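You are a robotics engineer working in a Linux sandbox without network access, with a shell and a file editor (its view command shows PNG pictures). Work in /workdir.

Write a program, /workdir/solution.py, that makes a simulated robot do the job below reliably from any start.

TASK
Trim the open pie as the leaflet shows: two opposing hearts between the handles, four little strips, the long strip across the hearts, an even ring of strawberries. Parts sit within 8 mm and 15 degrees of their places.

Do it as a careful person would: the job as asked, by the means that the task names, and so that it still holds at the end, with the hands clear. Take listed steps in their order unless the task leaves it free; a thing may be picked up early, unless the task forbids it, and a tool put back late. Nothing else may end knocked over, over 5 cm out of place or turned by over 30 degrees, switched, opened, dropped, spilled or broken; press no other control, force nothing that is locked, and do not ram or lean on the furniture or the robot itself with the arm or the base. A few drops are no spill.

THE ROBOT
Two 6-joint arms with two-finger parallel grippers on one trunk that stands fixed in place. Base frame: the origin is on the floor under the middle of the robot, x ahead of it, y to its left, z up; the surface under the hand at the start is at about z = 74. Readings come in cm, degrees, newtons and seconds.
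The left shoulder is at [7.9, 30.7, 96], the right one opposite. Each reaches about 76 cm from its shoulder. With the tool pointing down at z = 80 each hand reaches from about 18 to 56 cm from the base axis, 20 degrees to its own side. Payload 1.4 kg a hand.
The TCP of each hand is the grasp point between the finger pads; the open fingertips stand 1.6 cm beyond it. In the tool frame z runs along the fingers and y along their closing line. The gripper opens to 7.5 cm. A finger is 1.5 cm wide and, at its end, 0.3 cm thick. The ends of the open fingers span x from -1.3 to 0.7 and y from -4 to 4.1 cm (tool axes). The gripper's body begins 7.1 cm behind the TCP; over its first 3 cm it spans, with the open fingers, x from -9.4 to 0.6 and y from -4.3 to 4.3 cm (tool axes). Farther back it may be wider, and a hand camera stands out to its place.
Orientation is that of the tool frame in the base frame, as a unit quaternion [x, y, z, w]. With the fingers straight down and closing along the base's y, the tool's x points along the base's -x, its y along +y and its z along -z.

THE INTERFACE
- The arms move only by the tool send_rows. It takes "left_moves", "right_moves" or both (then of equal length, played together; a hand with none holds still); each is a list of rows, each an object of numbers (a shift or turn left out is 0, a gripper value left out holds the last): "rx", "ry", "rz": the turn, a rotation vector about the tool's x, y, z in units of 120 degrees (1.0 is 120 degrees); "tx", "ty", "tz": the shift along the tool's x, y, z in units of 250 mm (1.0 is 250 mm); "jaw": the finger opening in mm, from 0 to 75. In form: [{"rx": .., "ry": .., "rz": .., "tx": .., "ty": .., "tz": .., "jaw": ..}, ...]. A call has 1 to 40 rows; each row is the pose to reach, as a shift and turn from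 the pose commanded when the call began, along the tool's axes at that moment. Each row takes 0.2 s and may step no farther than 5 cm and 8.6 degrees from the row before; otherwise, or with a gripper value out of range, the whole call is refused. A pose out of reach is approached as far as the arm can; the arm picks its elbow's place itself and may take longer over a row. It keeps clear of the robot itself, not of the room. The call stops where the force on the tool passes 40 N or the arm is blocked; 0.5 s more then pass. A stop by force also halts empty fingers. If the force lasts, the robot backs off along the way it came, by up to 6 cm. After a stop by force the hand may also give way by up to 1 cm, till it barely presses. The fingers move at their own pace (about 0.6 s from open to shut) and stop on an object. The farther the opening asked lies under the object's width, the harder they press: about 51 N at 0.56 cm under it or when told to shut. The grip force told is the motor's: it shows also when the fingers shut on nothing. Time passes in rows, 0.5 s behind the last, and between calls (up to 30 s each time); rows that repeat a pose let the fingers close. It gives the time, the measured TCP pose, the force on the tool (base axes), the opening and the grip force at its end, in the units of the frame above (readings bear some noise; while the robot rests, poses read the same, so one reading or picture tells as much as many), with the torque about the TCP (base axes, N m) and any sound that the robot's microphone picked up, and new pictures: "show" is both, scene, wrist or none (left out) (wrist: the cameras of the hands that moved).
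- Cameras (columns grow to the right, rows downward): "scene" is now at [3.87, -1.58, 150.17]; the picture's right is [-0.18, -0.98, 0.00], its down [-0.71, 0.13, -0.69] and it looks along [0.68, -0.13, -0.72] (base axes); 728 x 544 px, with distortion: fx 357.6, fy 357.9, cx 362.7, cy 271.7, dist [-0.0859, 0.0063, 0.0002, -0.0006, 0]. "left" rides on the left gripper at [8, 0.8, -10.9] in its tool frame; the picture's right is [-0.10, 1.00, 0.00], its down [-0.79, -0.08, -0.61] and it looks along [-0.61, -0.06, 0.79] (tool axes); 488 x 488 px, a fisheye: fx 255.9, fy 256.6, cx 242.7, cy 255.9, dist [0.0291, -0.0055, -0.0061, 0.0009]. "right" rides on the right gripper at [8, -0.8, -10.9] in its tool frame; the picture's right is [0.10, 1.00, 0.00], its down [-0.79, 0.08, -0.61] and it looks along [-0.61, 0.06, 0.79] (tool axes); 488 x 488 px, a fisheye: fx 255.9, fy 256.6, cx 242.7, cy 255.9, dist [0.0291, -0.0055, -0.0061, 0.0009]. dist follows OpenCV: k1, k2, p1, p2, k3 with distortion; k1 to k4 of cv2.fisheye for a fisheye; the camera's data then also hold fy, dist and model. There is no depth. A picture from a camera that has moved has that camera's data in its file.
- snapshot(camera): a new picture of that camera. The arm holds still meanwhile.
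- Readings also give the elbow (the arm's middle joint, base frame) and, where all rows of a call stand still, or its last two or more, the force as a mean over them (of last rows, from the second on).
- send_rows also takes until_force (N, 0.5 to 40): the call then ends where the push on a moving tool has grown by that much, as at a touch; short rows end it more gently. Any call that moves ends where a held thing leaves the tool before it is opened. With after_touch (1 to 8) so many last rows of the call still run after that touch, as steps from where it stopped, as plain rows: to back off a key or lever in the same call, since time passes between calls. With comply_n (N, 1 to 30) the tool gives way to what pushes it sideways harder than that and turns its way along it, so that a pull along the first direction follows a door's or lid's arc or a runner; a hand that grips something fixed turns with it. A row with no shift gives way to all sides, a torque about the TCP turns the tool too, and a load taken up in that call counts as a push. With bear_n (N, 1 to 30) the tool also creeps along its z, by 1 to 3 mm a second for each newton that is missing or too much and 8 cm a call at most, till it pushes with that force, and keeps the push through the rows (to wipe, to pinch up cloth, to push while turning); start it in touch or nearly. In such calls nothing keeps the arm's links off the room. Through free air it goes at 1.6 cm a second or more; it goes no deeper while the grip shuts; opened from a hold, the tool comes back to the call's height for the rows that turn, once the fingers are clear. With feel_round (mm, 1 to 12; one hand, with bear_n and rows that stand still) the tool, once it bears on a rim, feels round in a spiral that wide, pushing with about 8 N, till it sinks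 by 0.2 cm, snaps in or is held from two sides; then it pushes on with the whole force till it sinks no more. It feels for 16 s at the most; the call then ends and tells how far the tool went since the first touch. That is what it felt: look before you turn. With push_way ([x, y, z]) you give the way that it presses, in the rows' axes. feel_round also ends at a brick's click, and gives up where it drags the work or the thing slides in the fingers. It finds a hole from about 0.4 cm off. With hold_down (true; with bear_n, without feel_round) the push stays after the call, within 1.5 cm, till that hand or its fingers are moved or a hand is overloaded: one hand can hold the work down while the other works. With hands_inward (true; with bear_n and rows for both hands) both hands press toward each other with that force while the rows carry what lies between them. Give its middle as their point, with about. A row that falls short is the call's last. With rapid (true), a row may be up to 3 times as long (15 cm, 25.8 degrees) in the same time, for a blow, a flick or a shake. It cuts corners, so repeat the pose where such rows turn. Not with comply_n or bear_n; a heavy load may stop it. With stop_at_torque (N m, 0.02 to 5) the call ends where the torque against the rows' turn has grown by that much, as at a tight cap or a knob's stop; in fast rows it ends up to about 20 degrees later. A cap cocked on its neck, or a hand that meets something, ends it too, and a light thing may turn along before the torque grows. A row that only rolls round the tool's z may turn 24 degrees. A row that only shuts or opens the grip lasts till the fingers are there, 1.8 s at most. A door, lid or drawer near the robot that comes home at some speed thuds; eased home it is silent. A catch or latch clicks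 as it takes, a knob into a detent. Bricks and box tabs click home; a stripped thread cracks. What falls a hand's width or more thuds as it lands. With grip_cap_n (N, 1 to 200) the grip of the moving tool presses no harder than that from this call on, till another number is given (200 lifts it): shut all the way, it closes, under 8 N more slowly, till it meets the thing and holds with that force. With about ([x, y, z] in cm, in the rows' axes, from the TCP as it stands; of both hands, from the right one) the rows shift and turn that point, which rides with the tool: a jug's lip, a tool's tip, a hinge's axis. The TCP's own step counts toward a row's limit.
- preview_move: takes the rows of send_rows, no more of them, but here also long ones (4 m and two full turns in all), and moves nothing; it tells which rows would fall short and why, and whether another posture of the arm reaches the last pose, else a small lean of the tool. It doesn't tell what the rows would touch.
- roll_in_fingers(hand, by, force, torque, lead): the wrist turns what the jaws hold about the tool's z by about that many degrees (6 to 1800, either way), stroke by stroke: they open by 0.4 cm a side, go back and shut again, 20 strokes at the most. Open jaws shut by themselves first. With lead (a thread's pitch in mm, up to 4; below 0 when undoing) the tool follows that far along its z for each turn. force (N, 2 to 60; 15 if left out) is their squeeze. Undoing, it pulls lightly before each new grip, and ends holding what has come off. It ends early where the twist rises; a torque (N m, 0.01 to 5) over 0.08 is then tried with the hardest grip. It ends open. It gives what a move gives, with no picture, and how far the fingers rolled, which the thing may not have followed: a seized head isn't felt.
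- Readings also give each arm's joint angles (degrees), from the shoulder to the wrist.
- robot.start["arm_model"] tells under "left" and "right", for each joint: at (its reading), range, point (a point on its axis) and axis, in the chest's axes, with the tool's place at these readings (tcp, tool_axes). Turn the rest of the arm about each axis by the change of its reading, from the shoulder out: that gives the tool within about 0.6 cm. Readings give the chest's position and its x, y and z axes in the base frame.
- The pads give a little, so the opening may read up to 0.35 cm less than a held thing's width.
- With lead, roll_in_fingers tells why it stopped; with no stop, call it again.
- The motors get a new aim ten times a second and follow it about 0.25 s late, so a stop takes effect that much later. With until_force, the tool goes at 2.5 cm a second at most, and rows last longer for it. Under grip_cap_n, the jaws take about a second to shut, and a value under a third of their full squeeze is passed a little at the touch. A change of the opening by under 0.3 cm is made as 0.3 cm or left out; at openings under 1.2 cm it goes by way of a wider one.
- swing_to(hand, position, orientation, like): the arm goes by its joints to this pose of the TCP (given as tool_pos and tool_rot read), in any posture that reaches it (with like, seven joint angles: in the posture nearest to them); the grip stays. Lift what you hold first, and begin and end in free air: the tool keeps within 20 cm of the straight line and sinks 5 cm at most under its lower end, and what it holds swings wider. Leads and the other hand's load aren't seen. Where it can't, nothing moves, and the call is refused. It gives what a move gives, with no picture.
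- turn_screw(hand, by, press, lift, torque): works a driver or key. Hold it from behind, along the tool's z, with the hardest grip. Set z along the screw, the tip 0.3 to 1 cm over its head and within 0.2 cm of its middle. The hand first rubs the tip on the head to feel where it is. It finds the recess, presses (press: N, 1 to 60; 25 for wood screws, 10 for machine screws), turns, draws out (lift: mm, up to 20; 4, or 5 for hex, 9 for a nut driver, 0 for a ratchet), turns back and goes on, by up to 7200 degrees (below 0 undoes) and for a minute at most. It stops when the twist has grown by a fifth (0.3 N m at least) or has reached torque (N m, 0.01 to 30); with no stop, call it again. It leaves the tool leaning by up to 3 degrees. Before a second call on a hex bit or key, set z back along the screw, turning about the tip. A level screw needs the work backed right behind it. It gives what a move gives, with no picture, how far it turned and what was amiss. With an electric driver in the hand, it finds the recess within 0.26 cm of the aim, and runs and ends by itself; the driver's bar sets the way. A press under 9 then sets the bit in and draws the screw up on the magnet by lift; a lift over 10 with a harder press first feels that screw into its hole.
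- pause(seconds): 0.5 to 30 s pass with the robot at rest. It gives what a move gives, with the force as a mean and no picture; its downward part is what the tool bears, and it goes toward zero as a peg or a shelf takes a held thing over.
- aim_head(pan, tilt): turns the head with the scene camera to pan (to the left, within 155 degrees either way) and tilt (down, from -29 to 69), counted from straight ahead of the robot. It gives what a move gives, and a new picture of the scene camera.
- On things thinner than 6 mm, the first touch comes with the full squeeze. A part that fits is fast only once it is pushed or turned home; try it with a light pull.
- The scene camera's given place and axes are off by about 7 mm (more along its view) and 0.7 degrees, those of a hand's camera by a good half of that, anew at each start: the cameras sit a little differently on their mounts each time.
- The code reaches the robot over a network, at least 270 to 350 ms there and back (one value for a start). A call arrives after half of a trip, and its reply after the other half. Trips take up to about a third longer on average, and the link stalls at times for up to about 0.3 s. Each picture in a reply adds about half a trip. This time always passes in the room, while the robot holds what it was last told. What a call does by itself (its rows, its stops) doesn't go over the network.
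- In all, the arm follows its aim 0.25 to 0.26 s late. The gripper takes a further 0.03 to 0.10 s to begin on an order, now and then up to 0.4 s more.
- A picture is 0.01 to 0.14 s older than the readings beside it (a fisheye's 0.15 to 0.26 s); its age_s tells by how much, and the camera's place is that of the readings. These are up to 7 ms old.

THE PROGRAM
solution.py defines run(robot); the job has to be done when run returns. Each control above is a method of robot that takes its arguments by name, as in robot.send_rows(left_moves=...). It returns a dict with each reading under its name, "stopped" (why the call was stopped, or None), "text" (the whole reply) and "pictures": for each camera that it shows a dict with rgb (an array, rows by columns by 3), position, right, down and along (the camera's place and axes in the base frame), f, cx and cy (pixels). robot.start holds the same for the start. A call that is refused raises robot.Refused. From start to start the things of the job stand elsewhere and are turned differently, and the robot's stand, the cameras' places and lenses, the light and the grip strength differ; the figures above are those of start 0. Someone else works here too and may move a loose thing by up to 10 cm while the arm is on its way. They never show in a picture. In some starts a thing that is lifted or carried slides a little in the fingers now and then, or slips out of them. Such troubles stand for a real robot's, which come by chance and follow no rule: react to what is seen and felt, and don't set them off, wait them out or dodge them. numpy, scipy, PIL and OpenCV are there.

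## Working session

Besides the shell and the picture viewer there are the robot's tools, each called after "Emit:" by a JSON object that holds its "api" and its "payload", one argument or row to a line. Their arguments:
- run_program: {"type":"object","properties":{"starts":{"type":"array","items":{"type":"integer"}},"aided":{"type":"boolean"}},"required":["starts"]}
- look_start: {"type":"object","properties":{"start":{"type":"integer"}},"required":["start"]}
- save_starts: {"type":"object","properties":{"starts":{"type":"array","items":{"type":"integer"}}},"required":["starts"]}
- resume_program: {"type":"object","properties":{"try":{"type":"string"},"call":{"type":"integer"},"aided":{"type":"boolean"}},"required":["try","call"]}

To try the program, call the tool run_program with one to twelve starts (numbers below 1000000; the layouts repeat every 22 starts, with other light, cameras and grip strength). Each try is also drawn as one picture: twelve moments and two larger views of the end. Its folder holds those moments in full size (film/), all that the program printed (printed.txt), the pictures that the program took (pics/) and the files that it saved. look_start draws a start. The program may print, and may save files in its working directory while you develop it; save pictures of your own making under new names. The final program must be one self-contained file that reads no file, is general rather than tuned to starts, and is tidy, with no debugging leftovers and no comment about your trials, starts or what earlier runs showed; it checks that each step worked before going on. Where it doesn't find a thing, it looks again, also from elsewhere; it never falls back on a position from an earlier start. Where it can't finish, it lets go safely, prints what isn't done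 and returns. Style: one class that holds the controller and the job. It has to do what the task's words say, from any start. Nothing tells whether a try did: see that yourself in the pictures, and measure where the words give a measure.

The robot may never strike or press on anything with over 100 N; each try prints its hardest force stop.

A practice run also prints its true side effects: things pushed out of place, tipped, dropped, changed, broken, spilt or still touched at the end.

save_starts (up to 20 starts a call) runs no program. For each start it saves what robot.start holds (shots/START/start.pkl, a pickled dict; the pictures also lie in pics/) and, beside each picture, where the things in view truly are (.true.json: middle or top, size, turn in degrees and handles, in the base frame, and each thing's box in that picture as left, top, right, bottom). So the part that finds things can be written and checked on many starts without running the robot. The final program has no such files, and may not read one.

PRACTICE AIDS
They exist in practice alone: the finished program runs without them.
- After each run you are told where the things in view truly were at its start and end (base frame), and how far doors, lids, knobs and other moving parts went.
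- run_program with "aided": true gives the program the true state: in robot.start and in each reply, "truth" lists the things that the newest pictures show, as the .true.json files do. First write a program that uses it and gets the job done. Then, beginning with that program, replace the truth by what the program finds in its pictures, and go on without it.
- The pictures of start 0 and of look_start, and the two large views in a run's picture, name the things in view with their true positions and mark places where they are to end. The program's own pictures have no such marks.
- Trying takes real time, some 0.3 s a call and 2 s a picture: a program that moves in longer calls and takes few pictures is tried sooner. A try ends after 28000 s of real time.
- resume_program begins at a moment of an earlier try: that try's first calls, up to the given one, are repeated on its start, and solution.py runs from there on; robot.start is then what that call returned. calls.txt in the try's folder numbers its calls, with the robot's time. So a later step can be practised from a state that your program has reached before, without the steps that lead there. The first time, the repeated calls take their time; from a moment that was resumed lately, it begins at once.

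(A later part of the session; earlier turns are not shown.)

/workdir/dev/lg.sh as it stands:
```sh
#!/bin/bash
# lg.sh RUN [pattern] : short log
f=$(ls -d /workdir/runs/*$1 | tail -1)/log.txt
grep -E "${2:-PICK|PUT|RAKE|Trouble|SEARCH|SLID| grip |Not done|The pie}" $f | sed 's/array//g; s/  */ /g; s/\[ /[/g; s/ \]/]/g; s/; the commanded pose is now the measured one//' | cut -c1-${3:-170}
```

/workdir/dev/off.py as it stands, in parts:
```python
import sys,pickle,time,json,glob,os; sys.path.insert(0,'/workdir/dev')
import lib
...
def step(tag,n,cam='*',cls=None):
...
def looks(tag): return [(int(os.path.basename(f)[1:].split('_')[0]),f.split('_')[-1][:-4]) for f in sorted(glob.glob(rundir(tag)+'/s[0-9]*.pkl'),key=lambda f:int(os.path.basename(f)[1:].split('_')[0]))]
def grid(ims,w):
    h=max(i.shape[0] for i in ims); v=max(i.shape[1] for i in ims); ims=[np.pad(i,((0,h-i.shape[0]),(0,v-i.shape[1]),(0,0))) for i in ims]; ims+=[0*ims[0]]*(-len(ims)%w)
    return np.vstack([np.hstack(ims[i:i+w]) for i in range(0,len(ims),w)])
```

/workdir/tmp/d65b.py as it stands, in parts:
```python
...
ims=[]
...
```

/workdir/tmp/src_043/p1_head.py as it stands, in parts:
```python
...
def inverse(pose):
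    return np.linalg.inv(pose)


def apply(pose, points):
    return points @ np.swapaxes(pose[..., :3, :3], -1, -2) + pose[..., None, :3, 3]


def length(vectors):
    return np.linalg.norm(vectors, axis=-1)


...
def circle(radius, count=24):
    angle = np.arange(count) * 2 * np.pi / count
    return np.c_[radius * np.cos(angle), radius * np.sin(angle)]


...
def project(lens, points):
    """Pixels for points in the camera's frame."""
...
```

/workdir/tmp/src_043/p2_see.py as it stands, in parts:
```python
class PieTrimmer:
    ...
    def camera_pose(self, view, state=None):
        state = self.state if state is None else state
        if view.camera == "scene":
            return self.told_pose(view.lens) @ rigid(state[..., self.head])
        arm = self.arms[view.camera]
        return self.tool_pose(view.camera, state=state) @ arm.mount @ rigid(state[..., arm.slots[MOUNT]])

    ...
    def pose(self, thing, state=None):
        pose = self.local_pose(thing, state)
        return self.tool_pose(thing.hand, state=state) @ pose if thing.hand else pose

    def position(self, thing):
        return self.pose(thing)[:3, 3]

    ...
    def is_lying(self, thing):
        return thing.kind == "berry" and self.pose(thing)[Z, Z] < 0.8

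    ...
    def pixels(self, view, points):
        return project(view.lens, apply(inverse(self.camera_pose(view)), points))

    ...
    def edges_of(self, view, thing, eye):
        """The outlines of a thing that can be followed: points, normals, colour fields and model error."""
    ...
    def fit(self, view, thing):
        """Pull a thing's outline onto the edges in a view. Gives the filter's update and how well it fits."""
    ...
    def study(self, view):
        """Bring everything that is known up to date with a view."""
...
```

Emit:
{"api": "run_program", "payload": {
  "starts": [65,45,46,47,48,49,50,51,52,53,54,55]
}}

```text
start 65: the program ran to its end; ended at 1073 s after 407 calls; force stops 0; side effects: none; picture: runs/043_start65/film.png
truly, at the start (base frame, cm): thick pastry heart middle [52.3, 35.3, 75.2], turned -77.0 degrees; thick pastry heart middle [58.2, 26.1, 75.2], turned 48.0 degrees; little pastry strip middle [43.3, 34.6, 75.2], turned 17.0 degrees; little pastry strip middle [45.0, 30.2, 75.2], turned 25.0 degrees; little pastry strip middle [46.7, 25.8, 75.2], turned 17.0 degrees; little pastry strip middle [48.4, 21.4, 75.2], turned 25.0 degrees; long pastry strip middle [53.5, 18.0, 75.2], turned 23.0 degrees; hulled strawberry middle [59.9, -58.0, 75.7], turned 63.0 degrees; hulled strawberry middle [43.0, -26.2, 75.7], turned -52.0 degrees; hulled strawberry middle [72.8, -27.4, 75.7], turned -90.0 degrees; hulled strawberry middle [67.9, -31.9, 75.7], turned -176.0 degrees; hulled strawberry middle [61.9, -41.6, 76.5], turned -154.0 degrees; hulled strawberry middle [42.3, -20.7, 75.7], turned -59.0 degrees; hulled strawberry middle [40.7, -32.0, 75.7], turned -134.0 degrees; hulled strawberry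 middle [55.1, -40.2, 76.5], turned 64.0 degrees; hulled strawberry middle [60.2, -47.9, 76.5], turned -58.0 degrees
truly, at the end (base frame, cm): thick pastry heart middle [59.8, -2.1, 78.7], turned -90.0 degrees; thick pastry heart middle [59.7, -8.0, 78.7], turned 90.0 degrees; little pastry strip middle [54.8, -7.9, 78.7], turned -61.0 degrees; little pastry strip middle [54.9, -2.4, 78.7], turned 62.0 degrees; little pastry strip middle [64.5, -2.3, 78.7], turned -61.0 degrees; little pastry strip middle [64.4, -7.8, 78.7], turned 61.0 degrees; long pastry strip middle [59.7, -5.3, 79.5], turned -90.0 degrees; hulled strawberry middle [51.2, -2.3, 80.0], turned 107.0 degrees; hulled strawberry middle [68.2, -2.3, 80.0], turned -98.0 degrees; hulled strawberry middle [51.1, -7.8, 80.0], turned -75.0 degrees; hulled strawberry middle [54.6, -12.3, 80.0], turned -146.0 degrees; hulled strawberry middle [59.7, -14.1, 80.0], turned -78.0 degrees; hulled strawberry middle [65.0, 2.2, 80.0], turned 75.0 degrees; hulled strawberry middle [68.3, -8.0, 80.0], turned 180.0 degrees; hulled strawberry middle [59.6, 4.1, 80.0], turned -164.0 degrees; hulled strawberry middle [54.5, 2.2, 80.0], turned -75.0 degrees
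The pie is trimmed.
TRUE? own max miss 0.35 pie [60.6  -5.82] 89.1 home [61.9  -5.83 74.02]
real 929 s, cpu 50 s

start 45: the program ran to its end; ended at 1287 s after 478 calls; force stops 0; side effects: none; picture: runs/043_start45/film.png
truly, at the start (base frame, cm): thick pastry heart middle [54.3, 27.8, 75.2], turned -75.0 degrees; thick pastry heart middle [55.4, 21.5, 75.2], turned -158.0 degrees; little pastry strip middle [45.0, 24.9, 75.2], turned -137.0 degrees; little pastry strip middle [47.2, 22.3, 75.2], turned 27.0 degrees; little pastry strip middle [49.1, 18.0, 75.2], turned 19.0 degrees; little pastry strip middle [49.8, 13.9, 75.2], turned -122.0 degrees; long pastry strip middle [56.3, 10.5, 75.2], turned 25.0 degrees; hulled strawberry middle [48.8, -30.0, 75.2], turned 46.0 degrees; hulled strawberry middle [68.8, -54.7, 75.7], turned 19.0 degrees; hulled strawberry middle [36.8, -33.7, 75.7], turned -103.0 degrees; hulled strawberry middle [73.7, -33.9, 75.7], turned -175.0 degrees; hulled strawberry middle [42.0, -33.0, 75.7], turned -153.0 degrees; hulled strawberry middle [37.5, -26.4, 75.7], turned -39.0 degrees; hulled strawberry middle [51.6, -44.1, 76.5], turned 76.0 degrees; hulled strawberry middle [38.9, -47.5, 75.7], turned 132.0 degrees; hulled strawberry middle [69.2, -35.5, 75.2], turned -89.0 degrees
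truly, at the end (base frame, cm): thick pastry heart middle [59.5, -12.3, 78.7], turned -90.0 degrees; thick pastry heart middle [59.5, -18.1, 78.7], turned 90.0 degrees; little pastry strip middle [54.6, -12.4, 78.7], turned -119.0 degrees; little pastry strip middle [54.6, -17.9, 78.7], turned -60.0 degrees; little pastry strip middle [64.2, -17.7, 78.7], turned 62.0 degrees; little pastry strip middle [64.3, -12.3, 78.7], turned 119.0 degrees; long pastry strip middle [59.5, -15.1, 79.5], turned -90.0 degrees; hulled strawberry middle [50.8, -12.4, 80.0], turned -59.0 degrees; hulled strawberry middle [54.0, -8.0, 80.0], turned 124.0 degrees; hulled strawberry middle [59.4, -5.9, 80.0], turned 91.0 degrees; hulled strawberry middle [54.3, -22.4, 80.0], turned 140.0 degrees; hulled strawberry middle [68.2, -12.3, 80.0], turned -123.0 degrees; hulled strawberry middle [68.2, -17.8, 80.0], turned -130.0 degrees; hulled strawberry middle [64.7, -7.5, 80.0], turned -180.0 degrees; hulled strawberry middle [64.7, -22.3, 80.0], turned 71.0 degrees; hulled strawberry middle [50.9, -17.8, 80.0], turned 15.0 degrees
The pie is trimmed.
TRUE? own max miss 0.29 pie [ 60.   -14.94] 89.7 home [ 61.37 -15.07  74.01]
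real 1104 s, cpu 58 s

start 46: the program ran to its end; ended at 1115 s after 401 calls; force stops 0; side effects: none; picture: runs/043_start46/film.png
truly, at the start (base frame, cm): thick pastry heart middle [54.9, 43.0, 75.2], turned -112.0 degrees; thick pastry heart middle [51.2, 35.6, 75.2], turned -98.0 degrees; little pastry strip middle [46.0, 48.5, 75.2], turned -20.0 degrees; little pastry strip middle [44.7, 44.0, 75.2], turned -12.0 degrees; little pastry strip middle [43.4, 39.4, 75.2], turned -20.0 degrees; little pastry strip middle [42.0, 34.9, 75.2], turned -12.0 degrees; long pastry strip middle [44.1, 29.1, 75.2], turned -14.0 degrees; hulled strawberry middle [70.2, -23.6, 75.7], turned 51.0 degrees; hulled strawberry middle [58.3, -16.9, 76.5], turned -105.0 degrees; hulled strawberry middle [44.3, -8.1, 75.7], turned 87.0 degrees; hulled strawberry middle [39.7, -28.5, 75.7], turned 177.0 degrees; hulled strawberry middle [72.0, -18.4, 75.7], turned -178.0 degrees; hulled strawberry middle [57.5, -47.7, 75.7], turned 7.0 degrees; hulled strawberry middle [43.3, -38.9, 75.7], turned -131.0 degrees; hulled strawberry middle [33.4, -22.1, 75.7], turned 68.0 degrees; hulled strawberry middle [50.3, -17.1, 76.5], turned 162.0 degrees
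truly, at the end (base frame, cm): thick pastry heart middle [59.2, 8.2, 78.7], turned -89.0 degrees; thick pastry heart middle [59.6, 2.3, 78.7], turned 92.0 degrees; little pastry strip middle [54.7, 2.3, 78.7], turned -59.0 degrees; little pastry strip middle [64.3, 8.1, 78.7], turned -60.0 degrees; little pastry strip middle [54.5, 8.0, 78.7], turned -118.0 degrees; little pastry strip middle [64.3, 2.6, 78.7], turned -118.0 degrees; long pastry strip middle [59.4, 5.2, 79.5], turned -89.0 degrees; hulled strawberry middle [51.0, 2.3, 80.0], turned 53.0 degrees; hulled strawberry middle [67.9, 2.7, 80.0], turned -103.0 degrees; hulled strawberry middle [64.7, -1.9, 80.0], turned 43.0 degrees; hulled strawberry middle [59.2, 14.4, 80.0], turned -62.0 degrees; hulled strawberry middle [51.0, 7.8, 80.0], turned 153.0 degrees; hulled strawberry middle [54.0, 12.5, 80.0], turned 84.0 degrees; hulled strawberry middle [54.4, -2.0, 80.0], turned -85.0 degrees; hulled strawberry middle [68.0, 8.2, 80.0], turned 85.0 degrees; hulled strawberry middle [64.7, 12.8, 80.0], turned 104.0 degrees
Trouble: a little strip is not where it was
The pie is trimmed.
TRUE? own max miss 0.23 pie [59.55  5.4 ] 91.4 home [60.9   5.08 74.01]
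real 937 s, cpu 49 s

start 47: the program ran to its end; ended at 1055 s after 386 calls; force stops 0; side effects: none; picture: runs/043_start47/film.png
truly, at the start (base frame, cm): thick pastry heart middle [57.8, 35.4, 75.2], turned -117.0 degrees; thick pastry heart middle [55.0, 27.5, 75.2], turned -101.0 degrees; little pastry strip middle [50.5, 40.6, 75.2], turned -23.0 degrees; little pastry strip middle [48.9, 36.2, 75.2], turned -15.0 degrees; little pastry strip middle [47.4, 31.7, 75.2], turned -23.0 degrees; little pastry strip middle [45.8, 27.3, 75.2], turned -15.0 degrees; long pastry strip middle [45.5, 20.7, 75.2], turned 133.0 degrees; hulled strawberry middle [52.1, -44.5, 76.5], turned -139.0 degrees; hulled strawberry middle [71.8, -39.6, 75.7], turned 129.0 degrees; hulled strawberry middle [64.5, -40.4, 76.5], turned -166.0 degrees; hulled strawberry middle [72.3, -29.7, 75.7], turned -141.0 degrees; hulled strawberry middle [28.1, -29.7, 75.7], turned -14.0 degrees; hulled strawberry middle [49.7, -51.3, 75.7], turned -38.0 degrees; hulled strawberry middle [38.8, -46.8, 75.7], turned -65.0 degrees; hulled strawberry middle [61.2, -33.6, 76.5], turned -80.0 degrees; hulled strawberry middle [35.5, -38.4, 75.7], turned -142.0 degrees
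truly, at the end (base frame, cm): thick pastry heart middle [60.0, -7.8, 78.7], turned 91.0 degrees; thick pastry heart middle [60.1, -2.2, 78.7], turned -89.0 degrees; little pastry strip middle [55.1, -2.2, 78.7], turned -118.0 degrees; little pastry strip middle [55.2, -7.8, 78.7], turned 119.0 degrees; little pastry strip middle [64.9, -7.6, 78.7], turned -118.0 degrees; little pastry strip middle [64.8, -2.0, 78.7], turned 120.0 degrees; long pastry strip middle [60.0, -4.9, 79.5], turned 91.0 degrees; hulled strawberry middle [68.6, -7.5, 80.0], turned -108.0 degrees; hulled strawberry middle [51.6, -2.3, 80.0], turned 130.0 degrees; hulled strawberry middle [54.8, -12.4, 80.0], turned -121.0 degrees; hulled strawberry middle [51.6, -8.0, 80.0], turned -155.0 degrees; hulled strawberry middle [60.1, -14.1, 80.0], turned -104.0 degrees; hulled strawberry middle [59.9, 4.0, 80.0], turned 141.0 degrees; hulled strawberry middle [65.3, 2.4, 80.0], turned -51.0 degrees; hulled strawberry middle [68.5, -1.9, 80.0], turned -3.0 degrees; hulled strawberry middle [65.6, -12.1, 80.0], turned 159.0 degrees
The pie is trimmed.
TRUE? own max miss 0.18 pie [61.26 -5.  ] 90.6 home [62.16 -5.12 74.  ]
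real 897 s, cpu 45 s

start 48: the program ran to its end; ended at 1185 s after 451 calls; force stops 0; side effects: none; picture: runs/043_start48/film.png
truly, at the start (base frame, cm): thick pastry heart middle [63.2, 25.5, 75.2], turned -111.0 degrees; thick pastry heart middle [62.4, 15.6, 75.2], turned 71.0 degrees; little pastry strip middle [55.3, 29.9, 75.2], turned -17.0 degrees; little pastry strip middle [54.3, 25.3, 75.2], turned -9.0 degrees; little pastry strip middle [53.2, 20.7, 75.2], turned -17.0 degrees; little pastry strip middle [52.2, 16.1, 75.2], turned -9.0 degrees; long pastry strip middle [54.6, 10.5, 75.2], turned -11.0 degrees; hulled strawberry middle [51.2, -57.4, 76.5], turned 70.0 degrees; hulled strawberry middle [71.4, -38.2, 75.7], turned -154.0 degrees; hulled strawberry middle [43.8, -51.9, 75.2], turned -111.0 degrees; hulled strawberry middle [38.5, -65.3, 75.7], turned -141.0 degrees; hulled strawberry middle [58.8, -49.2, 76.5], turned -29.0 degrees; hulled strawberry middle [76.6, -40.5, 75.7], turned 167.0 degrees; hulled strawberry middle [43.9, -19.8, 75.7], turned 120.0 degrees; hulled strawberry middle [64.0, -64.2, 75.7], turned -142.0 degrees; hulled strawberry middle [36.9, -46.4, 75.7], turned 12.0 degrees
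truly, at the end (base frame, cm): thick pastry heart middle [59.5, -11.8, 78.7], turned -86.0 degrees; thick pastry heart middle [59.6, -17.8, 78.7], turned 92.0 degrees; little pastry strip middle [54.3, -12.1, 78.7], turned -118.0 degrees; little pastry strip middle [54.6, -17.6, 78.7], turned -59.0 degrees; little pastry strip middle [64.2, -11.9, 78.7], turned -59.0 degrees; little pastry strip middle [64.3, -17.3, 78.7], turned 63.0 degrees; long pastry strip middle [59.6, -14.8, 79.5], turned -88.0 degrees; hulled strawberry middle [59.5, -23.7, 80.0], turned 165.0 degrees; hulled strawberry middle [54.4, -22.1, 80.0], turned -108.0 degrees; hulled strawberry middle [51.0, -17.9, 80.0], turned 47.0 degrees; hulled strawberry middle [64.5, -7.3, 80.0], turned -95.0 degrees; hulled strawberry middle [59.1, -5.9, 80.0], turned -73.0 degrees; hulled strawberry middle [50.9, -12.1, 80.0], turned 155.0 degrees; hulled strawberry middle [68.0, -11.6, 80.0], turned 151.0 degrees; hulled strawberry middle [54.1, -7.7, 80.0], turned -139.0 degrees; hulled strawberry middle [64.9, -21.9, 80.0], turned -31.0 degrees
Trouble: stopped in row 6 (right hand): the arm was blocked (hand on something outside); the commanded pose is
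The pie is trimmed.
TRUE? own max miss 0.32 pie [ 60.49 -13.82] 91.4 home [ 62.01 -14.1   74.  ]
real 1016 s, cpu 52 s

start 49: the program ran to its end; ended at 866 s after 310 calls; force stops 0; side effects: none; picture: runs/043_start49/film.png
truly, at the start (base frame, cm): thick pastry heart middle [48.6, 7.5, 75.2], turned 11.0 degrees; thick pastry heart middle [44.6, -1.0, 75.2], turned 46.0 degrees; little pastry strip middle [39.4, 11.7, 75.2], turned -13.0 degrees; little pastry strip middle [38.7, 7.1, 75.2], turned -5.0 degrees; little pastry strip middle [37.9, 2.4, 75.2], turned -13.0 degrees; little pastry strip middle [37.1, -2.2, 75.2], turned -5.0 degrees; long pastry strip middle [38.7, -9.4, 75.2], turned -13.0 degrees; hulled strawberry middle [55.0, -69.5, 76.5], turned -40.0 degrees; hulled strawberry middle [64.1, -60.5, 75.7], turned 109.0 degrees; hulled strawberry middle [26.5, -46.2, 75.7], turned -25.0 degrees; hulled strawberry middle [44.4, -78.7, 75.7], turned 143.0 degrees; hulled strawberry middle [64.6, -77.1, 75.7], turned -73.0 degrees; hulled strawberry middle [73.1, -50.6, 75.7], turned -103.0 degrees; hulled strawberry middle [24.8, -59.4, 75.7], turned 127.0 degrees; hulled strawberry middle [56.2, -60.9, 76.5], turned -114.0 degrees; hulled strawberry middle [37.7, -39.3, 75.7], turned 112.0 degrees
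truly, at the end (base frame, cm): thick pastry heart middle [55.9, -33.0, 78.7], turned 90.0 degrees; thick pastry heart middle [55.9, -27.3, 78.7], turned -90.0 degrees; little pastry strip middle [50.9, -32.7, 78.7], turned -61.0 degrees; little pastry strip middle [51.1, -27.2, 78.7], turned -119.0 degrees; little pastry strip middle [60.4, -32.6, 78.7], turned -119.0 degrees; little pastry strip middle [60.6, -27.4, 78.7], turned -61.0 degrees; long pastry strip middle [56.2, -30.1, 79.5], turned -90.0 degrees; hulled strawberry middle [50.6, -22.7, 80.0], turned -25.0 degrees; hulled strawberry middle [50.7, -37.3, 80.0], turned 166.0 degrees; hulled strawberry middle [55.6, -21.2, 80.0], turned 125.0 degrees; hulled strawberry middle [55.8, -38.9, 80.0], turned -111.0 degrees; hulled strawberry middle [47.3, -27.2, 80.0], turned -49.0 degrees; hulled strawberry middle [47.3, -32.8, 80.0], turned -74.0 degrees; hulled strawberry middle [61.4, -37.2, 80.0], turned -143.0 degrees; hulled strawberry middle [64.5, -32.7, 80.0], turned -69.0 degrees; hulled strawberry middle [64.5, -27.0, 80.0], turned -158.0 degrees
Trouble: a heart is not where it was
The pie is trimmed.
TRUE? own max miss 0.43 pie [ 56.82 -29.35] 89.2 home None
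real 745 s, cpu 42 s

start 50: the program ran to its end; ended at 1126 s after 422 calls; force stops 0; side effects: none; picture: runs/043_start50/film.png
truly, at the start (base frame, cm): thick pastry heart middle [57.4, 37.6, 75.2], turned -157.0 degrees; thick pastry heart middle [58.3, 28.4, 75.2], turned -87.0 degrees; little pastry strip middle [50.6, 39.9, 75.2], turned -9.0 degrees; little pastry strip middle [50.2, 35.2, 75.2], turned -1.0 degrees; little pastry strip middle [48.2, 32.1, 75.2], turned 0.0 degrees; little pastry strip middle [49.4, 25.9, 75.2], turned -1.0 degrees; long pastry strip middle [52.6, 20.6, 75.2], turned -3.0 degrees; hulled strawberry middle [53.9, -52.8, 75.7], turned 118.0 degrees; hulled strawberry middle [30.2, -37.5, 75.7], turned 61.0 degrees; hulled strawberry middle [32.5, -18.3, 75.7], turned -9.0 degrees; hulled strawberry middle [52.4, -42.4, 76.5], turned 147.0 degrees; hulled strawberry middle [76.8, -32.5, 75.7], turned -138.0 degrees; hulled strawberry middle [77.5, -26.8, 75.7], turned -138.0 degrees; hulled strawberry middle [65.1, -27.6, 76.5], turned -54.0 degrees; hulled strawberry middle [39.9, -19.5, 75.7], turned -160.0 degrees; hulled strawberry middle [71.1, -36.5, 75.7], turned 151.0 degrees
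truly, at the end (base frame, cm): thick pastry heart middle [59.8, -8.2, 78.7], turned 93.0 degrees; thick pastry heart middle [59.6, -2.3, 78.7], turned -88.0 degrees; little pastry strip middle [64.7, -2.2, 78.7], turned -59.0 degrees; little pastry strip middle [54.7, -2.7, 78.7], turned -117.0 degrees; little pastry strip middle [54.9, -8.3, 78.7], turned -59.0 degrees; little pastry strip middle [64.6, -7.8, 78.7], turned 63.0 degrees; long pastry strip middle [59.6, -5.3, 79.5], turned -87.0 degrees; hulled strawberry middle [54.7, -12.6, 80.0], turned 167.0 degrees; hulled strawberry middle [65.3, -12.3, 80.0], turned 2.0 degrees; hulled strawberry middle [60.2, -14.1, 80.0], turned -22.0 degrees; hulled strawberry middle [64.6, 2.2, 80.0], turned 165.0 degrees; hulled strawberry middle [50.6, -2.4, 80.0], turned -162.0 degrees; hulled strawberry middle [51.1, -8.4, 80.0], turned -122.0 degrees; hulled strawberry middle [68.0, -2.2, 80.0], turned -66.0 degrees; hulled strawberry middle [68.4, -7.6, 80.0], turned -142.0 degrees; hulled strawberry middle [54.2, 1.8, 80.0], turned 123.0 degrees
The pie is trimmed.
TRUE? own max miss 0.59 pie [59.92 -4.39] 92.1 home [61.16 -4.24 74.01]
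real 986 s, cpu 50 s

start 51: the program ran to its end; ended at 1193 s after 439 calls; force stops 0; side effects: none; picture: runs/043_start51/film.png
truly, at the start (base frame, cm): thick pastry heart middle [57.1, 29.7, 75.2], turned -47.0 degrees; thick pastry heart middle [54.3, 22.6, 75.2], turned -88.0 degrees; little pastry strip middle [46.9, 34.4, 75.2], turned -10.0 degrees; little pastry strip middle [46.4, 29.7, 75.2], turned -2.0 degrees; little pastry strip middle [44.6, 25.4, 75.2], turned 141.0 degrees; little pastry strip middle [45.3, 20.4, 75.2], turned -2.0 degrees; long pastry strip middle [48.4, 15.0, 75.2], turned -4.0 degrees; hulled strawberry middle [67.3, -51.7, 75.7], turned 14.0 degrees; hulled strawberry middle [77.7, -37.9, 75.7], turned -135.0 degrees; hulled strawberry middle [32.0, -52.6, 75.7], turned 6.0 degrees; hulled strawberry middle [74.4, -29.2, 75.7], turned 15.0 degrees; hulled strawberry middle [41.2, -51.6, 75.7], turned -8.0 degrees; hulled strawberry middle [57.6, -61.3, 75.7], turned -56.0 degrees; hulled strawberry middle [58.5, -30.0, 76.5], turned 92.0 degrees; hulled strawberry middle [49.4, -49.9, 76.5], turned 47.0 degrees; hulled strawberry middle [54.1, -35.7, 76.5], turned -156.0 degrees
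truly, at the end (base frame, cm): thick pastry heart middle [59.7, -6.5, 78.7], turned -86.0 degrees; thick pastry heart middle [59.9, -12.3, 78.7], turned 93.0 degrees; little pastry strip middle [54.8, -7.0, 78.7], turned -116.0 degrees; little pastry strip middle [55.3, -12.5, 78.7], turned -57.0 degrees; little pastry strip middle [64.8, -11.9, 78.7], turned 64.0 degrees; little pastry strip middle [64.6, -6.5, 78.7], turned -58.0 degrees; long pastry strip middle [59.9, -9.5, 79.5], turned -87.0 degrees; hulled strawberry middle [54.0, -2.5, 80.0], turned 1.0 degrees; hulled strawberry middle [51.3, -7.5, 80.0], turned -36.0 degrees; hulled strawberry middle [64.7, -1.8, 80.0], turned 143.0 degrees; hulled strawberry middle [51.5, -12.6, 80.0], turned -11.0 degrees; hulled strawberry middle [65.5, -16.3, 80.0], turned -35.0 degrees; hulled strawberry middle [55.2, -16.9, 80.0], turned 7.0 degrees; hulled strawberry middle [59.3, -0.2, 80.0], turned -56.0 degrees; hulled strawberry middle [60.5, -18.6, 80.0], turned 64.0 degrees; hulled strawberry middle [68.2, -6.1, 80.0], turned -93.0 degrees
The pie is trimmed.
TRUE? own max miss 0.47 pie [61.68 -9.07] 92.9 home [62.79 -9.79 74.01]
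real 1010 s, cpu 47 s

start 52: the program ran to its end; ended at 780 s after 283 calls; force stops 0; side effects: none; picture: runs/043_start52/film.png
truly, at the start (base frame, cm): thick pastry heart middle [43.6, 2.9, 75.2], turned -124.0 degrees; thick pastry heart middle [39.9, -4.7, 75.2], turned -108.0 degrees; little pastry strip middle [37.6, 9.9, 75.2], turned -103.0 degrees; little pastry strip middle [34.8, 4.7, 75.2], turned -22.0 degrees; little pastry strip middle [32.8, 0.4, 75.2], turned -30.0 degrees; little pastry strip middle [30.7, -3.8, 75.2], turned -22.0 degrees; long pastry strip middle [31.8, -9.9, 75.2], turned -24.0 degrees; hulled strawberry middle [34.7, -44.8, 75.7], turned 77.0 degrees; hulled strawberry middle [33.7, -80.7, 75.7], turned 85.0 degrees; hulled strawberry middle [55.4, -54.4, 76.5], turned -61.0 degrees; hulled strawberry middle [26.7, -59.6, 75.7], turned -106.0 degrees; hulled strawberry middle [28.2, -34.6, 75.7], turned 51.0 degrees; hulled strawberry middle [61.2, -58.7, 75.7], turned 133.0 degrees; hulled strawberry middle [53.7, -74.5, 76.5], turned -28.0 degrees; hulled strawberry middle [28.8, -66.3, 75.7], turned 120.0 degrees; hulled strawberry middle [39.2, -57.8, 76.5], turned -96.0 degrees
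truly, at the end (base frame, cm): thick pastry heart middle [50.8, -32.2, 78.7], turned -89.0 degrees; thick pastry heart middle [50.9, -38.0, 78.7], turned 90.0 degrees; little pastry strip middle [46.1, -32.3, 78.7], turned -118.0 degrees; little pastry strip middle [46.1, -37.8, 78.7], turned -61.0 degrees; little pastry strip middle [55.8, -32.1, 78.7], turned -60.0 degrees; little pastry strip middle [55.9, -37.8, 78.7], turned -118.0 degrees; long pastry strip middle [50.8, -34.9, 79.5], turned -90.0 degrees; hulled strawberry middle [59.7, -32.0, 80.0], turned 168.0 degrees; hulled strawberry middle [45.7, -42.1, 80.0], turned 176.0 degrees; hulled strawberry middle [59.5, -37.8, 80.0], turned -46.0 degrees; hulled strawberry middle [56.0, -27.6, 80.0], turned 45.0 degrees; hulled strawberry middle [51.1, -25.9, 80.0], turned -158.0 degrees; hulled strawberry middle [45.7, -27.5, 80.0], turned 118.0 degrees; hulled strawberry middle [42.4, -32.3, 80.0], turned 1.0 degrees; hulled strawberry middle [51.0, -44.0, 80.0], turned 75.0 degrees; hulled strawberry middle [56.2, -42.5, 80.0], turned -140.0 degrees
The pie is trimmed.
TRUE? own max miss 0.30 pie [ 51.28 -34.98] 90.1 home None
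real 684 s, cpu 41 s

start 53: the program ran to its end; ended at 1488 s after 536 calls; force stops 0; side effects: none; picture: runs/043_start53/film.png
truly, at the start (base frame, cm): thick pastry heart middle [62.0, 24.7, 75.2], turned -44.0 degrees; thick pastry heart middle [60.8, 15.6, 75.2], turned -79.0 degrees; little pastry strip middle [51.5, 25.9, 75.2], turned -1.0 degrees; little pastry strip middle [51.8, 21.3, 75.2], turned 7.0 degrees; little pastry strip middle [52.1, 16.6, 75.2], turned -1.0 degrees; little pastry strip middle [52.4, 11.9, 75.2], turned 7.0 degrees; long pastry strip middle [56.3, 7.1, 75.2], turned 5.0 degrees; hulled strawberry middle [51.6, -46.4, 76.5], turned -52.0 degrees; hulled strawberry middle [40.9, -40.5, 75.7], turned -170.0 degrees; hulled strawberry middle [38.1, -20.7, 75.7], turned 27.0 degrees; hulled strawberry middle [71.2, -55.3, 75.7], turned 48.0 degrees; hulled strawberry middle [79.3, -40.0, 75.7], turned -17.0 degrees; hulled strawberry middle [40.9, -29.6, 75.7], turned -18.0 degrees; hulled strawberry middle [61.3, -56.4, 76.5], turned -58.0 degrees; hulled strawberry middle [37.6, -58.4, 75.7], turned -76.0 degrees; hulled strawberry middle [43.5, -51.6, 75.2], turned -84.0 degrees
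truly, at the end (base frame, cm): thick pastry heart middle [59.7, -18.4, 78.7], turned 93.0 degrees; thick pastry heart middle [59.4, -12.7, 78.7], turned -85.0 degrees; little pastry strip middle [54.7, -13.1, 78.7], turned 65.0 degrees; little pastry strip middle [54.8, -18.3, 78.7], turned -58.0 degrees; little pastry strip middle [64.4, -17.9, 78.7], turned 64.0 degrees; little pastry strip middle [64.3, -12.5, 78.7], turned -58.0 degrees; long pastry strip middle [59.4, -15.4, 79.5], turned -88.0 degrees; hulled strawberry middle [64.7, -7.8, 80.0], turned 53.0 degrees; hulled strawberry middle [68.2, -17.8, 80.0], turned -169.0 degrees; hulled strawberry middle [68.1, -12.2, 80.0], turned 61.0 degrees; hulled strawberry middle [51.4, -12.9, 79.5], turned 98.0 degrees; hulled strawberry middle [51.0, -18.4, 80.0], turned -29.0 degrees; hulled strawberry middle [65.0, -22.6, 80.0], turned -88.0 degrees; hulled strawberry middle [54.5, -22.7, 80.0], turned 4.0 degrees; hulled strawberry middle [59.9, -24.3, 80.0], turned -104.0 degrees; hulled strawberry middle [54.0, -8.3, 80.0], turned 152.0 degrees
Trouble: a berry is not where it was
Trouble: a berry is not where it was
Trouble: a berry is not where it was
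The pie is trimmed.
TRUE? own max miss 0.27 pie [ 59.47 -14.93] 91.9 home [ 60.71 -14.7   74.01]
real 1260 s, cpu 69 s

start 54: the program ran to its end; ended at 1343 s after 497 calls; force stops 0; side effects: none; picture: runs/043_start54/film.png
truly, at the start (base frame, cm): thick pastry heart middle [55.4, 30.2, 75.2], turned -78.0 degrees; thick pastry heart middle [58.4, 22.4, 75.2], turned -62.0 degrees; little pastry strip middle [44.6, 30.6, 75.2], turned -54.0 degrees; little pastry strip middle [46.2, 25.2, 75.2], turned -75.0 degrees; little pastry strip middle [49.7, 20.8, 75.2], turned 16.0 degrees; little pastry strip middle [51.4, 16.3, 75.2], turned 24.0 degrees; long pastry strip middle [56.5, 12.9, 75.2], turned 22.0 degrees; hulled strawberry middle [75.5, -51.5, 75.7], turned 89.0 degrees; hulled strawberry middle [59.7, -60.2, 75.7], turned -48.0 degrees; hulled strawberry middle [78.3, -35.3, 75.7], turned 171.0 degrees; hulled strawberry middle [44.2, -39.7, 75.7], turned 23.0 degrees; hulled strawberry middle [43.9, -47.0, 75.7], turned 147.0 degrees; hulled strawberry middle [49.8, -6.4, 75.7], turned 87.0 degrees; hulled strawberry middle [65.5, -32.2, 76.5], turned 72.0 degrees; hulled strawberry middle [39.3, -21.3, 75.7], turned 168.0 degrees; hulled strawberry middle [46.7, -14.3, 75.7], turned 18.0 degrees
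truly, at the end (base frame, cm): thick pastry heart middle [63.8, -12.8, 78.7], turned 90.0 degrees; thick pastry heart middle [64.1, -7.1, 78.7], turned -88.0 degrees; little pastry strip middle [59.0, -12.4, 78.7], turned -61.0 degrees; little pastry strip middle [59.0, -7.0, 78.7], turned -119.0 degrees; little pastry strip middle [68.6, -12.5, 78.7], turned 61.0 degrees; little pastry strip middle [68.8, -7.2, 78.7], turned -62.0 degrees; long pastry strip middle [63.8, -9.8, 79.5], turned -91.0 degrees; hulled strawberry middle [55.3, -12.5, 80.0], turned 164.0 degrees; hulled strawberry middle [58.3, -2.5, 80.0], turned -49.0 degrees; hulled strawberry middle [55.2, -7.1, 80.0], turned -161.0 degrees; hulled strawberry middle [69.2, -2.8, 80.0], turned 23.0 degrees; hulled strawberry middle [63.9, -0.8, 80.0], turned -65.0 degrees; hulled strawberry middle [69.1, -17.3, 80.0], turned -137.0 degrees; hulled strawberry middle [63.7, -19.0, 80.0], turned 132.0 degrees; hulled strawberry middle [72.4, -12.8, 80.0], turned 106.0 degrees; hulled strawberry middle [72.3, -7.1, 80.0], turned 17.0 degrees
The pie is trimmed.
TRUE? own max miss 0.47 pie [ 64.08 -10.02] 88.7 home [ 66.14 -10.33  74.02]
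real 1137 s, cpu 58 s

start 55: the program ran to its end; ended at 1442 s after 518 calls; force stops 0; side effects: none; picture: runs/043_start55/film.png
truly, at the start (base frame, cm): thick pastry heart middle [54.9, 36.0, 75.2], turned -93.0 degrees; thick pastry heart middle [55.7, 27.7, 75.2], turned -77.0 degrees; little pastry strip middle [46.1, 37.7, 75.2], turned 1.0 degrees; little pastry strip middle [46.5, 33.1, 75.2], turned 9.0 degrees; little pastry strip middle [46.9, 28.4, 75.2], turned 1.0 degrees; little pastry strip middle [47.3, 23.7, 75.2], turned 9.0 degrees; long pastry strip middle [51.4, 19.0, 75.2], turned 7.0 degrees; hulled strawberry middle [39.1, -42.9, 75.7], turned -18.0 degrees; hulled strawberry middle [77.0, -25.7, 75.7], turned -34.0 degrees; hulled strawberry middle [54.9, -35.2, 76.5], turned 167.0 degrees; hulled strawberry middle [69.7, -52.0, 75.2], turned 163.0 degrees; hulled strawberry middle [66.8, -32.5, 76.5], turned 36.0 degrees; hulled strawberry middle [55.5, -25.5, 76.5], turned -131.0 degrees; hulled strawberry middle [47.0, -40.6, 75.7], turned 65.0 degrees; hulled strawberry middle [78.6, -32.0, 75.7], turned 24.0 degrees; hulled strawberry middle [59.1, -53.1, 75.7], turned 180.0 degrees
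truly, at the end (base frame, cm): thick pastry heart middle [65.0, -8.1, 78.7], turned 90.0 degrees; thick pastry heart middle [64.8, -2.5, 78.7], turned -91.0 degrees; little pastry strip middle [60.0, -8.1, 78.7], turned 118.0 degrees; little pastry strip middle [60.1, -2.6, 78.7], turned 61.0 degrees; little pastry strip middle [69.6, -8.1, 78.7], turned 61.0 degrees; little pastry strip middle [69.7, -2.6, 78.7], turned -61.0 degrees; long pastry strip middle [64.8, -5.3, 79.5], turned -91.0 degrees; hulled strawberry middle [64.8, 3.6, 80.0], turned 147.0 degrees; hulled strawberry middle [56.2, -2.7, 80.0], turned -2.0 degrees; hulled strawberry middle [73.4, -8.3, 80.0], turned 120.0 degrees; hulled strawberry middle [56.1, -8.1, 80.0], turned 67.0 degrees; hulled strawberry middle [59.6, 2.0, 80.0], turned 4.0 degrees; hulled strawberry middle [73.3, -2.7, 80.0], turned -132.0 degrees; hulled strawberry middle [70.1, 1.9, 80.0], turned 94.0 degrees; hulled strawberry middle [59.4, -12.5, 80.0], turned 69.0 degrees; hulled strawberry middle [64.7, -14.4, 80.0], turned -92.0 degrees
The pie is trimmed.
TRUE? own max miss 0.47 pie [66.13 -5.43] 89.1 home [67.09 -5.29 74.01]
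real 1217 s, cpu 59 s
```

```bash
cd /workdir; dev/lg.sh 043_start53 "PICK berry|PUT berry|RAKE|Trouble|SEARCH|SLID|Not done|The pie" 140 | tail -42; tail -14 runs/043_start53/log.txt | cut -c1-200
```

```text
278 779.0 PICK berry10 right cost 1.3 at [34.54 -37.06 75.66] to [52.05 -12.32 80.] tilt 9/10 slant 0.00 w 2.79 jaw 3.5 q [-16. 25. 115. 28.
297 821.1 PUT berry10 seen [52.17 -12.35 80.] yaw 47 off [0.12 -0.03 -0.] miss 15 0.11 0 
297 821.1 PICK berry13 right cost 0.8 at [34.53 -44.06 75.66] to [49.11 -22.49 80.] tilt 2/2 slant 0.00 w 2.79 jaw 3.5 q [-28. 34. 99. 42. -
313 858.3 PUT berry13 seen [48.97 -22.55 80.] yaw -73 off [-0.13 -0.06 -0.] miss 13 0.15 0 
313 858.3 PICK berry8 right cost 1.1 at [51.58 -46.25 76.49] to [48.66 -7.94 80.] tilt 10/10 slant 0.00 w 2.79 jaw 3.5 q [-21. 57. 53. 57. -
325 890.9 PUT berry8 seen [48.71 -7.85 80.] yaw 92 off [0.05 0.08 -0.] miss 16 0.09 0 
325 890.9 PICK berry7 right cost 1.2 at [37.57 -58.39 75.69] to [43.87 -24.37 80.] tilt 6/6 slant -0.00 w 2.79 jaw 3.5 q [-47. 60. 52. 71. -
340 931.6 PUT berry7 seen [43.93 -24.2 79.99] yaw -103 off [0.06 0.18 -0.01] miss 12 0.19 0 
340 931.6 PICK berry15 right cost 1.5 at [47.91 -57.97 76.53] to [43.34 -6.39 80.] tilt 5/6 slant -0.01 w 2.79 jaw 3.5 q [-42. 63. 45. 70. -
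360 982.2 PUT berry15 seen [43.44 -6.44 80.] yaw 107 off [0.1 -0.05 -0.] miss 7 0.11 0 
360 982.2 PICK berry12 right cost 2.4 at [61.37 -56.32 76.59] to [38.53 -22.82 80.] tilt 36/34 slant -0.01 w 2.79 jaw 3.5 q [-26. 66. 43. 35
376 1023.4 PUT berry12 seen [38.25 -22.86 79.97] yaw 32 off [-0.28 -0.05 -0.03] miss 11 0.30 0 
376 1023.4 PICK berry16 right cost 2.9 at [43.57 -51.48 75.2] lying to [52. -47.5 76.75] tilt 51/36 slant 0.01 w 2.79 jaw 3.5 q [-38. 35. 11
393 1064.4 PUT berry16 seen [51.52 -47.43 76.5] yaw 45 off [-0.48 0.07 -0.25] 
393 1064.4 PICK berry16 right cost 1.4 at [51.52 -47.43 76.5] to [38.13 -8.25 80.] tilt 10/10 slant 0.00 w 2.79 jaw 3.5 q [-13. 59. 53. 66. 
406 1103.4 PUT berry16 seen [38.12 -8.31 80.] yaw 137 off [-0.01 -0.06 0.] miss 8 0.07 0 
406 1103.4 RAKE berry9 [79.47 -39.66 75.78] r 74.1 [-4.96 0.65 -0.]
415 1133.2 RAKED [77.09 -39.23 75.7] r 71.7 
415 1133.2 RAKE berry9 [77.09 -39.23 75.7] r 71.7 [-4.96 0.64 -0.]
422 1153.6 RAKED [73.42 -38.75 75.7] r 68.0 
422 1153.6 PICK berry9 right cost 5.3 at [73.42 -38.75 75.7] to [35.15 -18.4 80.] tilt 46/46 slant 0.00 w 2.79 jaw 3.5 q [-7. 79. 24. 30. 5.
435 1191.0 PUT berry9 UNSEEN [35.08 -18.46 80.] yaw -28 off [-0.07 -0.06 0.] miss 10 0.10 0 
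435 1191.0 RAKE berry14 [71.38 -55.17 75.75] r 70.1 [-4.67 1.8 -0.]
443 1216.8 RAKED [68.7 -53.85 75.7] r 67.1 
443 1216.8 PICK berry14 right cost 5.1 at [68.7 -53.85 75.7] to [35. -12.84 80.] tilt 46/46 slant 0.00 w 2.79 jaw 3.5 q [-23. 75. 31. 26. -7
458 1257.8 PUT berry14 seen [34.89 -12.97 79.99] yaw -13 off [-0.11 -0.13 -0.01] miss 9 0.17 0 
460 1266.2 PICK berry14 right cost 1.5 at [35.62 -13.17 79.99] to [35. -12.84 80.] tilt 14/14 slant 0.00 w 2.78 jaw 3.5 q [29. 21. 105. 39. 
Trouble: a berry is not where it was
463 1276.5 PICK berry14 right cost 3.0 at [35.64 -13.18 80.] to [35. -12.84 80.] tilt 18/18 slant 0.00 w 2.78 jaw 3.5 q [28. 19. 110. 34. -1
Trouble: a berry is not where it was
465 1282.1 SEARCH berry14
466 1285.8 PICK berry14 right cost 4.6 at [35.66 -13.2 80.01] to [35. -12.84 80.] tilt 18/18 slant -0.00 w 2.78 jaw 3.5 q [28. 19. 110. 34. 
Trouble: a berry is not where it was
468 1292.5 SEARCH berry14
469 1296.3 PICK berry14 right cost 5.8 at [35.67 -13.21 80.02] to [35. -12.84 80.] tilt 6/6 slant 0.00 w 2.78 jaw 3.5 q [30. 27. 97. 48. -3.
482 1327.3 PUT berry14 UNSEEN [34.94 -12.81 80.] yaw 47 off [-0.06 0.03 0.] miss 9 0.06 0 
484 1336.0 PICK berry14 right cost 6.1 at [35.62 -12.44 79.99] to [34.98 -12.84 80.] tilt 6/6 slant 0.00 w 2.78 jaw 3.5 q [33. 28. 96. 49. -
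496 1365.7 PUT berry14 UNSEEN [34.93 -12.86 80.] yaw 46 off [-0.05 -0.01 0.] miss 9 0.05 0 
498 1374.3 SLIDE 16.113451255631304 [43.61 -15.38 74.01] 91.57681179453635
526 1447.0 SLID [59.57 -14.94 74.] 91.58173680543472 False 
530 1463.2 SEARCH pie
The pie is trimmed.
536 1487.9    little_strip5  [ 54.72 -17.84  78.68] yaw -57  3 0.03 2
536 1487.9    long_strip6  [ 59.37 -14.93  79.4 ] yaw -87  6 0.15 1
536 1487.9    berry7  [ 59.81 -23.91  79.93] yaw -103  12 0.09 0
536 1487.9    berry8  [64.5  -7.25 79.99] yaw 92  16 0.23 0
536 1487.9    berry9  [ 50.84 -18.01  79.82] yaw -28  10 0.24 0
536 1487.9    berry10  [ 67.97 -11.69  79.97] yaw 47  15 0.19 0
536 1487.9    berry11  [ 68.09 -17.27  79.98] yaw -13  14 0.16 0
536 1487.9    berry12  [ 54.29 -22.28  79.9 ] yaw 32  11 0.19 0
536 1487.9    berry13  [ 64.9  -22.14  79.95] yaw -73  13 0.15 0
536 1487.9    berry14  [ 50.75 -12.54  80.01] yaw 47  9 0.13 0
536 1487.9    berry15  [59.14 -5.89 79.97] yaw 107  7 0.07 0
536 1487.9    berry16  [53.81 -7.89 79.99] yaw 137  8 0.15 0
TRUE? own max miss 0.27 pie [ 59.47 -14.93] 91.9 home [ 60.71 -14.7   74.01]
real 1260 s, cpu 69 s
```

View /workdir/runs/043_start53/film.png

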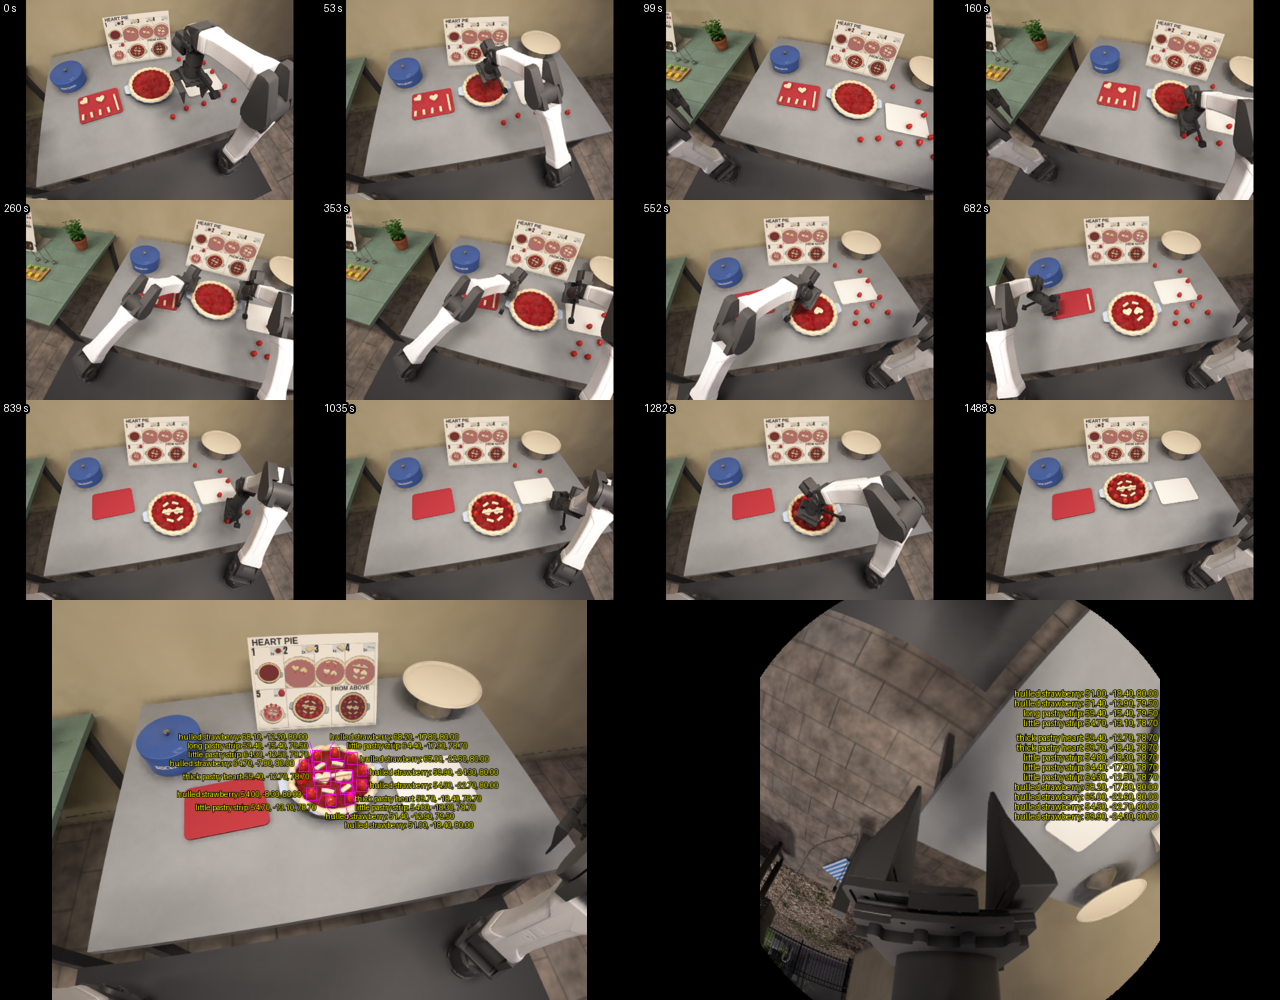

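```bash
cd /workdir; cat > tmp/v53.py <<'E'
import sys; sys.path.insert(0,'/workdir/dev')
from off import *
tag=sys.argv[1]; idx=int(sys.argv[2]); lo,hi=int(sys.argv[3]),int(sys.argv[4]); ims=[]
for n,cam in looks(tag):
    if lo<=n<=hi:
        c,v=step(tag,n,cam); c.study(v); b=c.parts[idx]
        u,w=c.pixels(v,c.position(b)[None])[0]; k=3; R=int(np.clip(v.lens['f']*4.5/length(c.position(b)-c.camera_pose(v)[:3,3]),25,75))
        raw=np.pad(v.lens['rgb'],((200,200),(200,200),(0,0)))
        if not(-50<u<v.lens['rgb'].shape[1]+50 and -50<w<v.lens['rgb'].shape[0]+50): continue
        x0,y0=int(u)-R,int(w)-R
        a=cv2.resize(raw[y0+200:y0+200+2*R,x0+200:x0+200+2*R],(200,200),interpolation=cv2.INTER_CUBIC).astype(float)*1.5
        o=a.copy(); rel=inverse(c.camera_pose(v))@c.pose(b)
        for P,N,*_ in c.edges_of(v,b,inverse(rel)[:3,3]):
            for p in (project(v.lens,apply(rel,P))+.5-[x0,y0])*100/R: cv2.circle(o,tuple(int(t) for t in p),1,(0,255,0) if b.seen==c.looks else (255,255,0),-1)
        if cam!='scene': o=o[::-1,::-1]
        o=np.ascontiguousarray(np.clip(o,0,255).astype(np.uint8)); f=c.fit(v,b)
        cv2.putText(o,'%d %s%s %.2f'%(n,cam[0],' H' if b.hand else ' L' if c.is_lying(b) else '',f.misfit),(3,14),0,.5,(255,255,255),1); ims.append(o)
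cv2.imwrite('tmp/v.png',grid(ims,7)[:,:,::-1]); print(len(ims))
E
python tmp/v53.py 043_start53 14 443 540; grep -E "^(44[3-9]|45[0-9]) " runs/043_start53/log.txt | cut -c1-170 | head -30
```

```text
42
443 1216.8    look right rake 0.1s cam [-0.07  0.    0.01 -0.03 -0.11 -0.07] seen 1  +berry14
443 1216.8 RAKED [ 68.7  -53.85  75.7 ] r 67.1 
443 1216.8 PICK berry14 right cost 5.1 at [ 68.7  -53.85  75.7 ]  to [ 35.   -12.84  80.  ] tilt 46/46 slant 0.00 w 2.79 jaw 3.5 q [-23.  75.  31.  26.  -7.  -4.]
444 1224.2    look right pick 0.0s cam [ 0.01  0.06  0.04 -0.15  0.04 -0.  ] seen 1 
445 1226.8    look right pick 0.1s cam [ 0.05 -0.05 -0.02  0.1   0.08  0.04] seen 1 
448 1233.1      settled [ 0.12 -0.19  0.09]
451 1237.2      grip True w2.79 300/0 272/8 (272/10)
452 1239.9    look right pick 0.0s cam [-0.01  0.02  0.   -0.03 -0.02 -0.01] seen 1  held True [-0.09  0.01 -0.07 -0.08  0.47  0.13]
454 1248.5    look right put 0.1s cam [0.03 0.08 0.02 0.01 0.06 0.15] seen 12 pie held True [-0.34  0.05  0.35 -0.08  6.06 -0.14]
455 1251.4    look right put 0.1s cam [ 0.06  0.05  0.03 -0.11 -0.06  0.23] seen 2 pie held False [0. 0. 0. 0. 0. 0.]
456 1253.6      settled [-0.1  -0.09 -0.04]
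456 1253.6      letgo 2.7 0.2
458 1257.8    look right put 0.1s cam [-0.07 -0.04 -0.04  0.13 -0.02 -0.21] seen 11 pie
458 1257.8 PUT berry14 seen [ 34.89 -12.97  79.99] yaw -13  off [-0.11 -0.13 -0.01] miss 9 0.17 0 
459 1261.8    look right  0.1s cam [-0.01  0.04  0.15 -0.52 -0.05 -0.1 ] seen 14 pie
```

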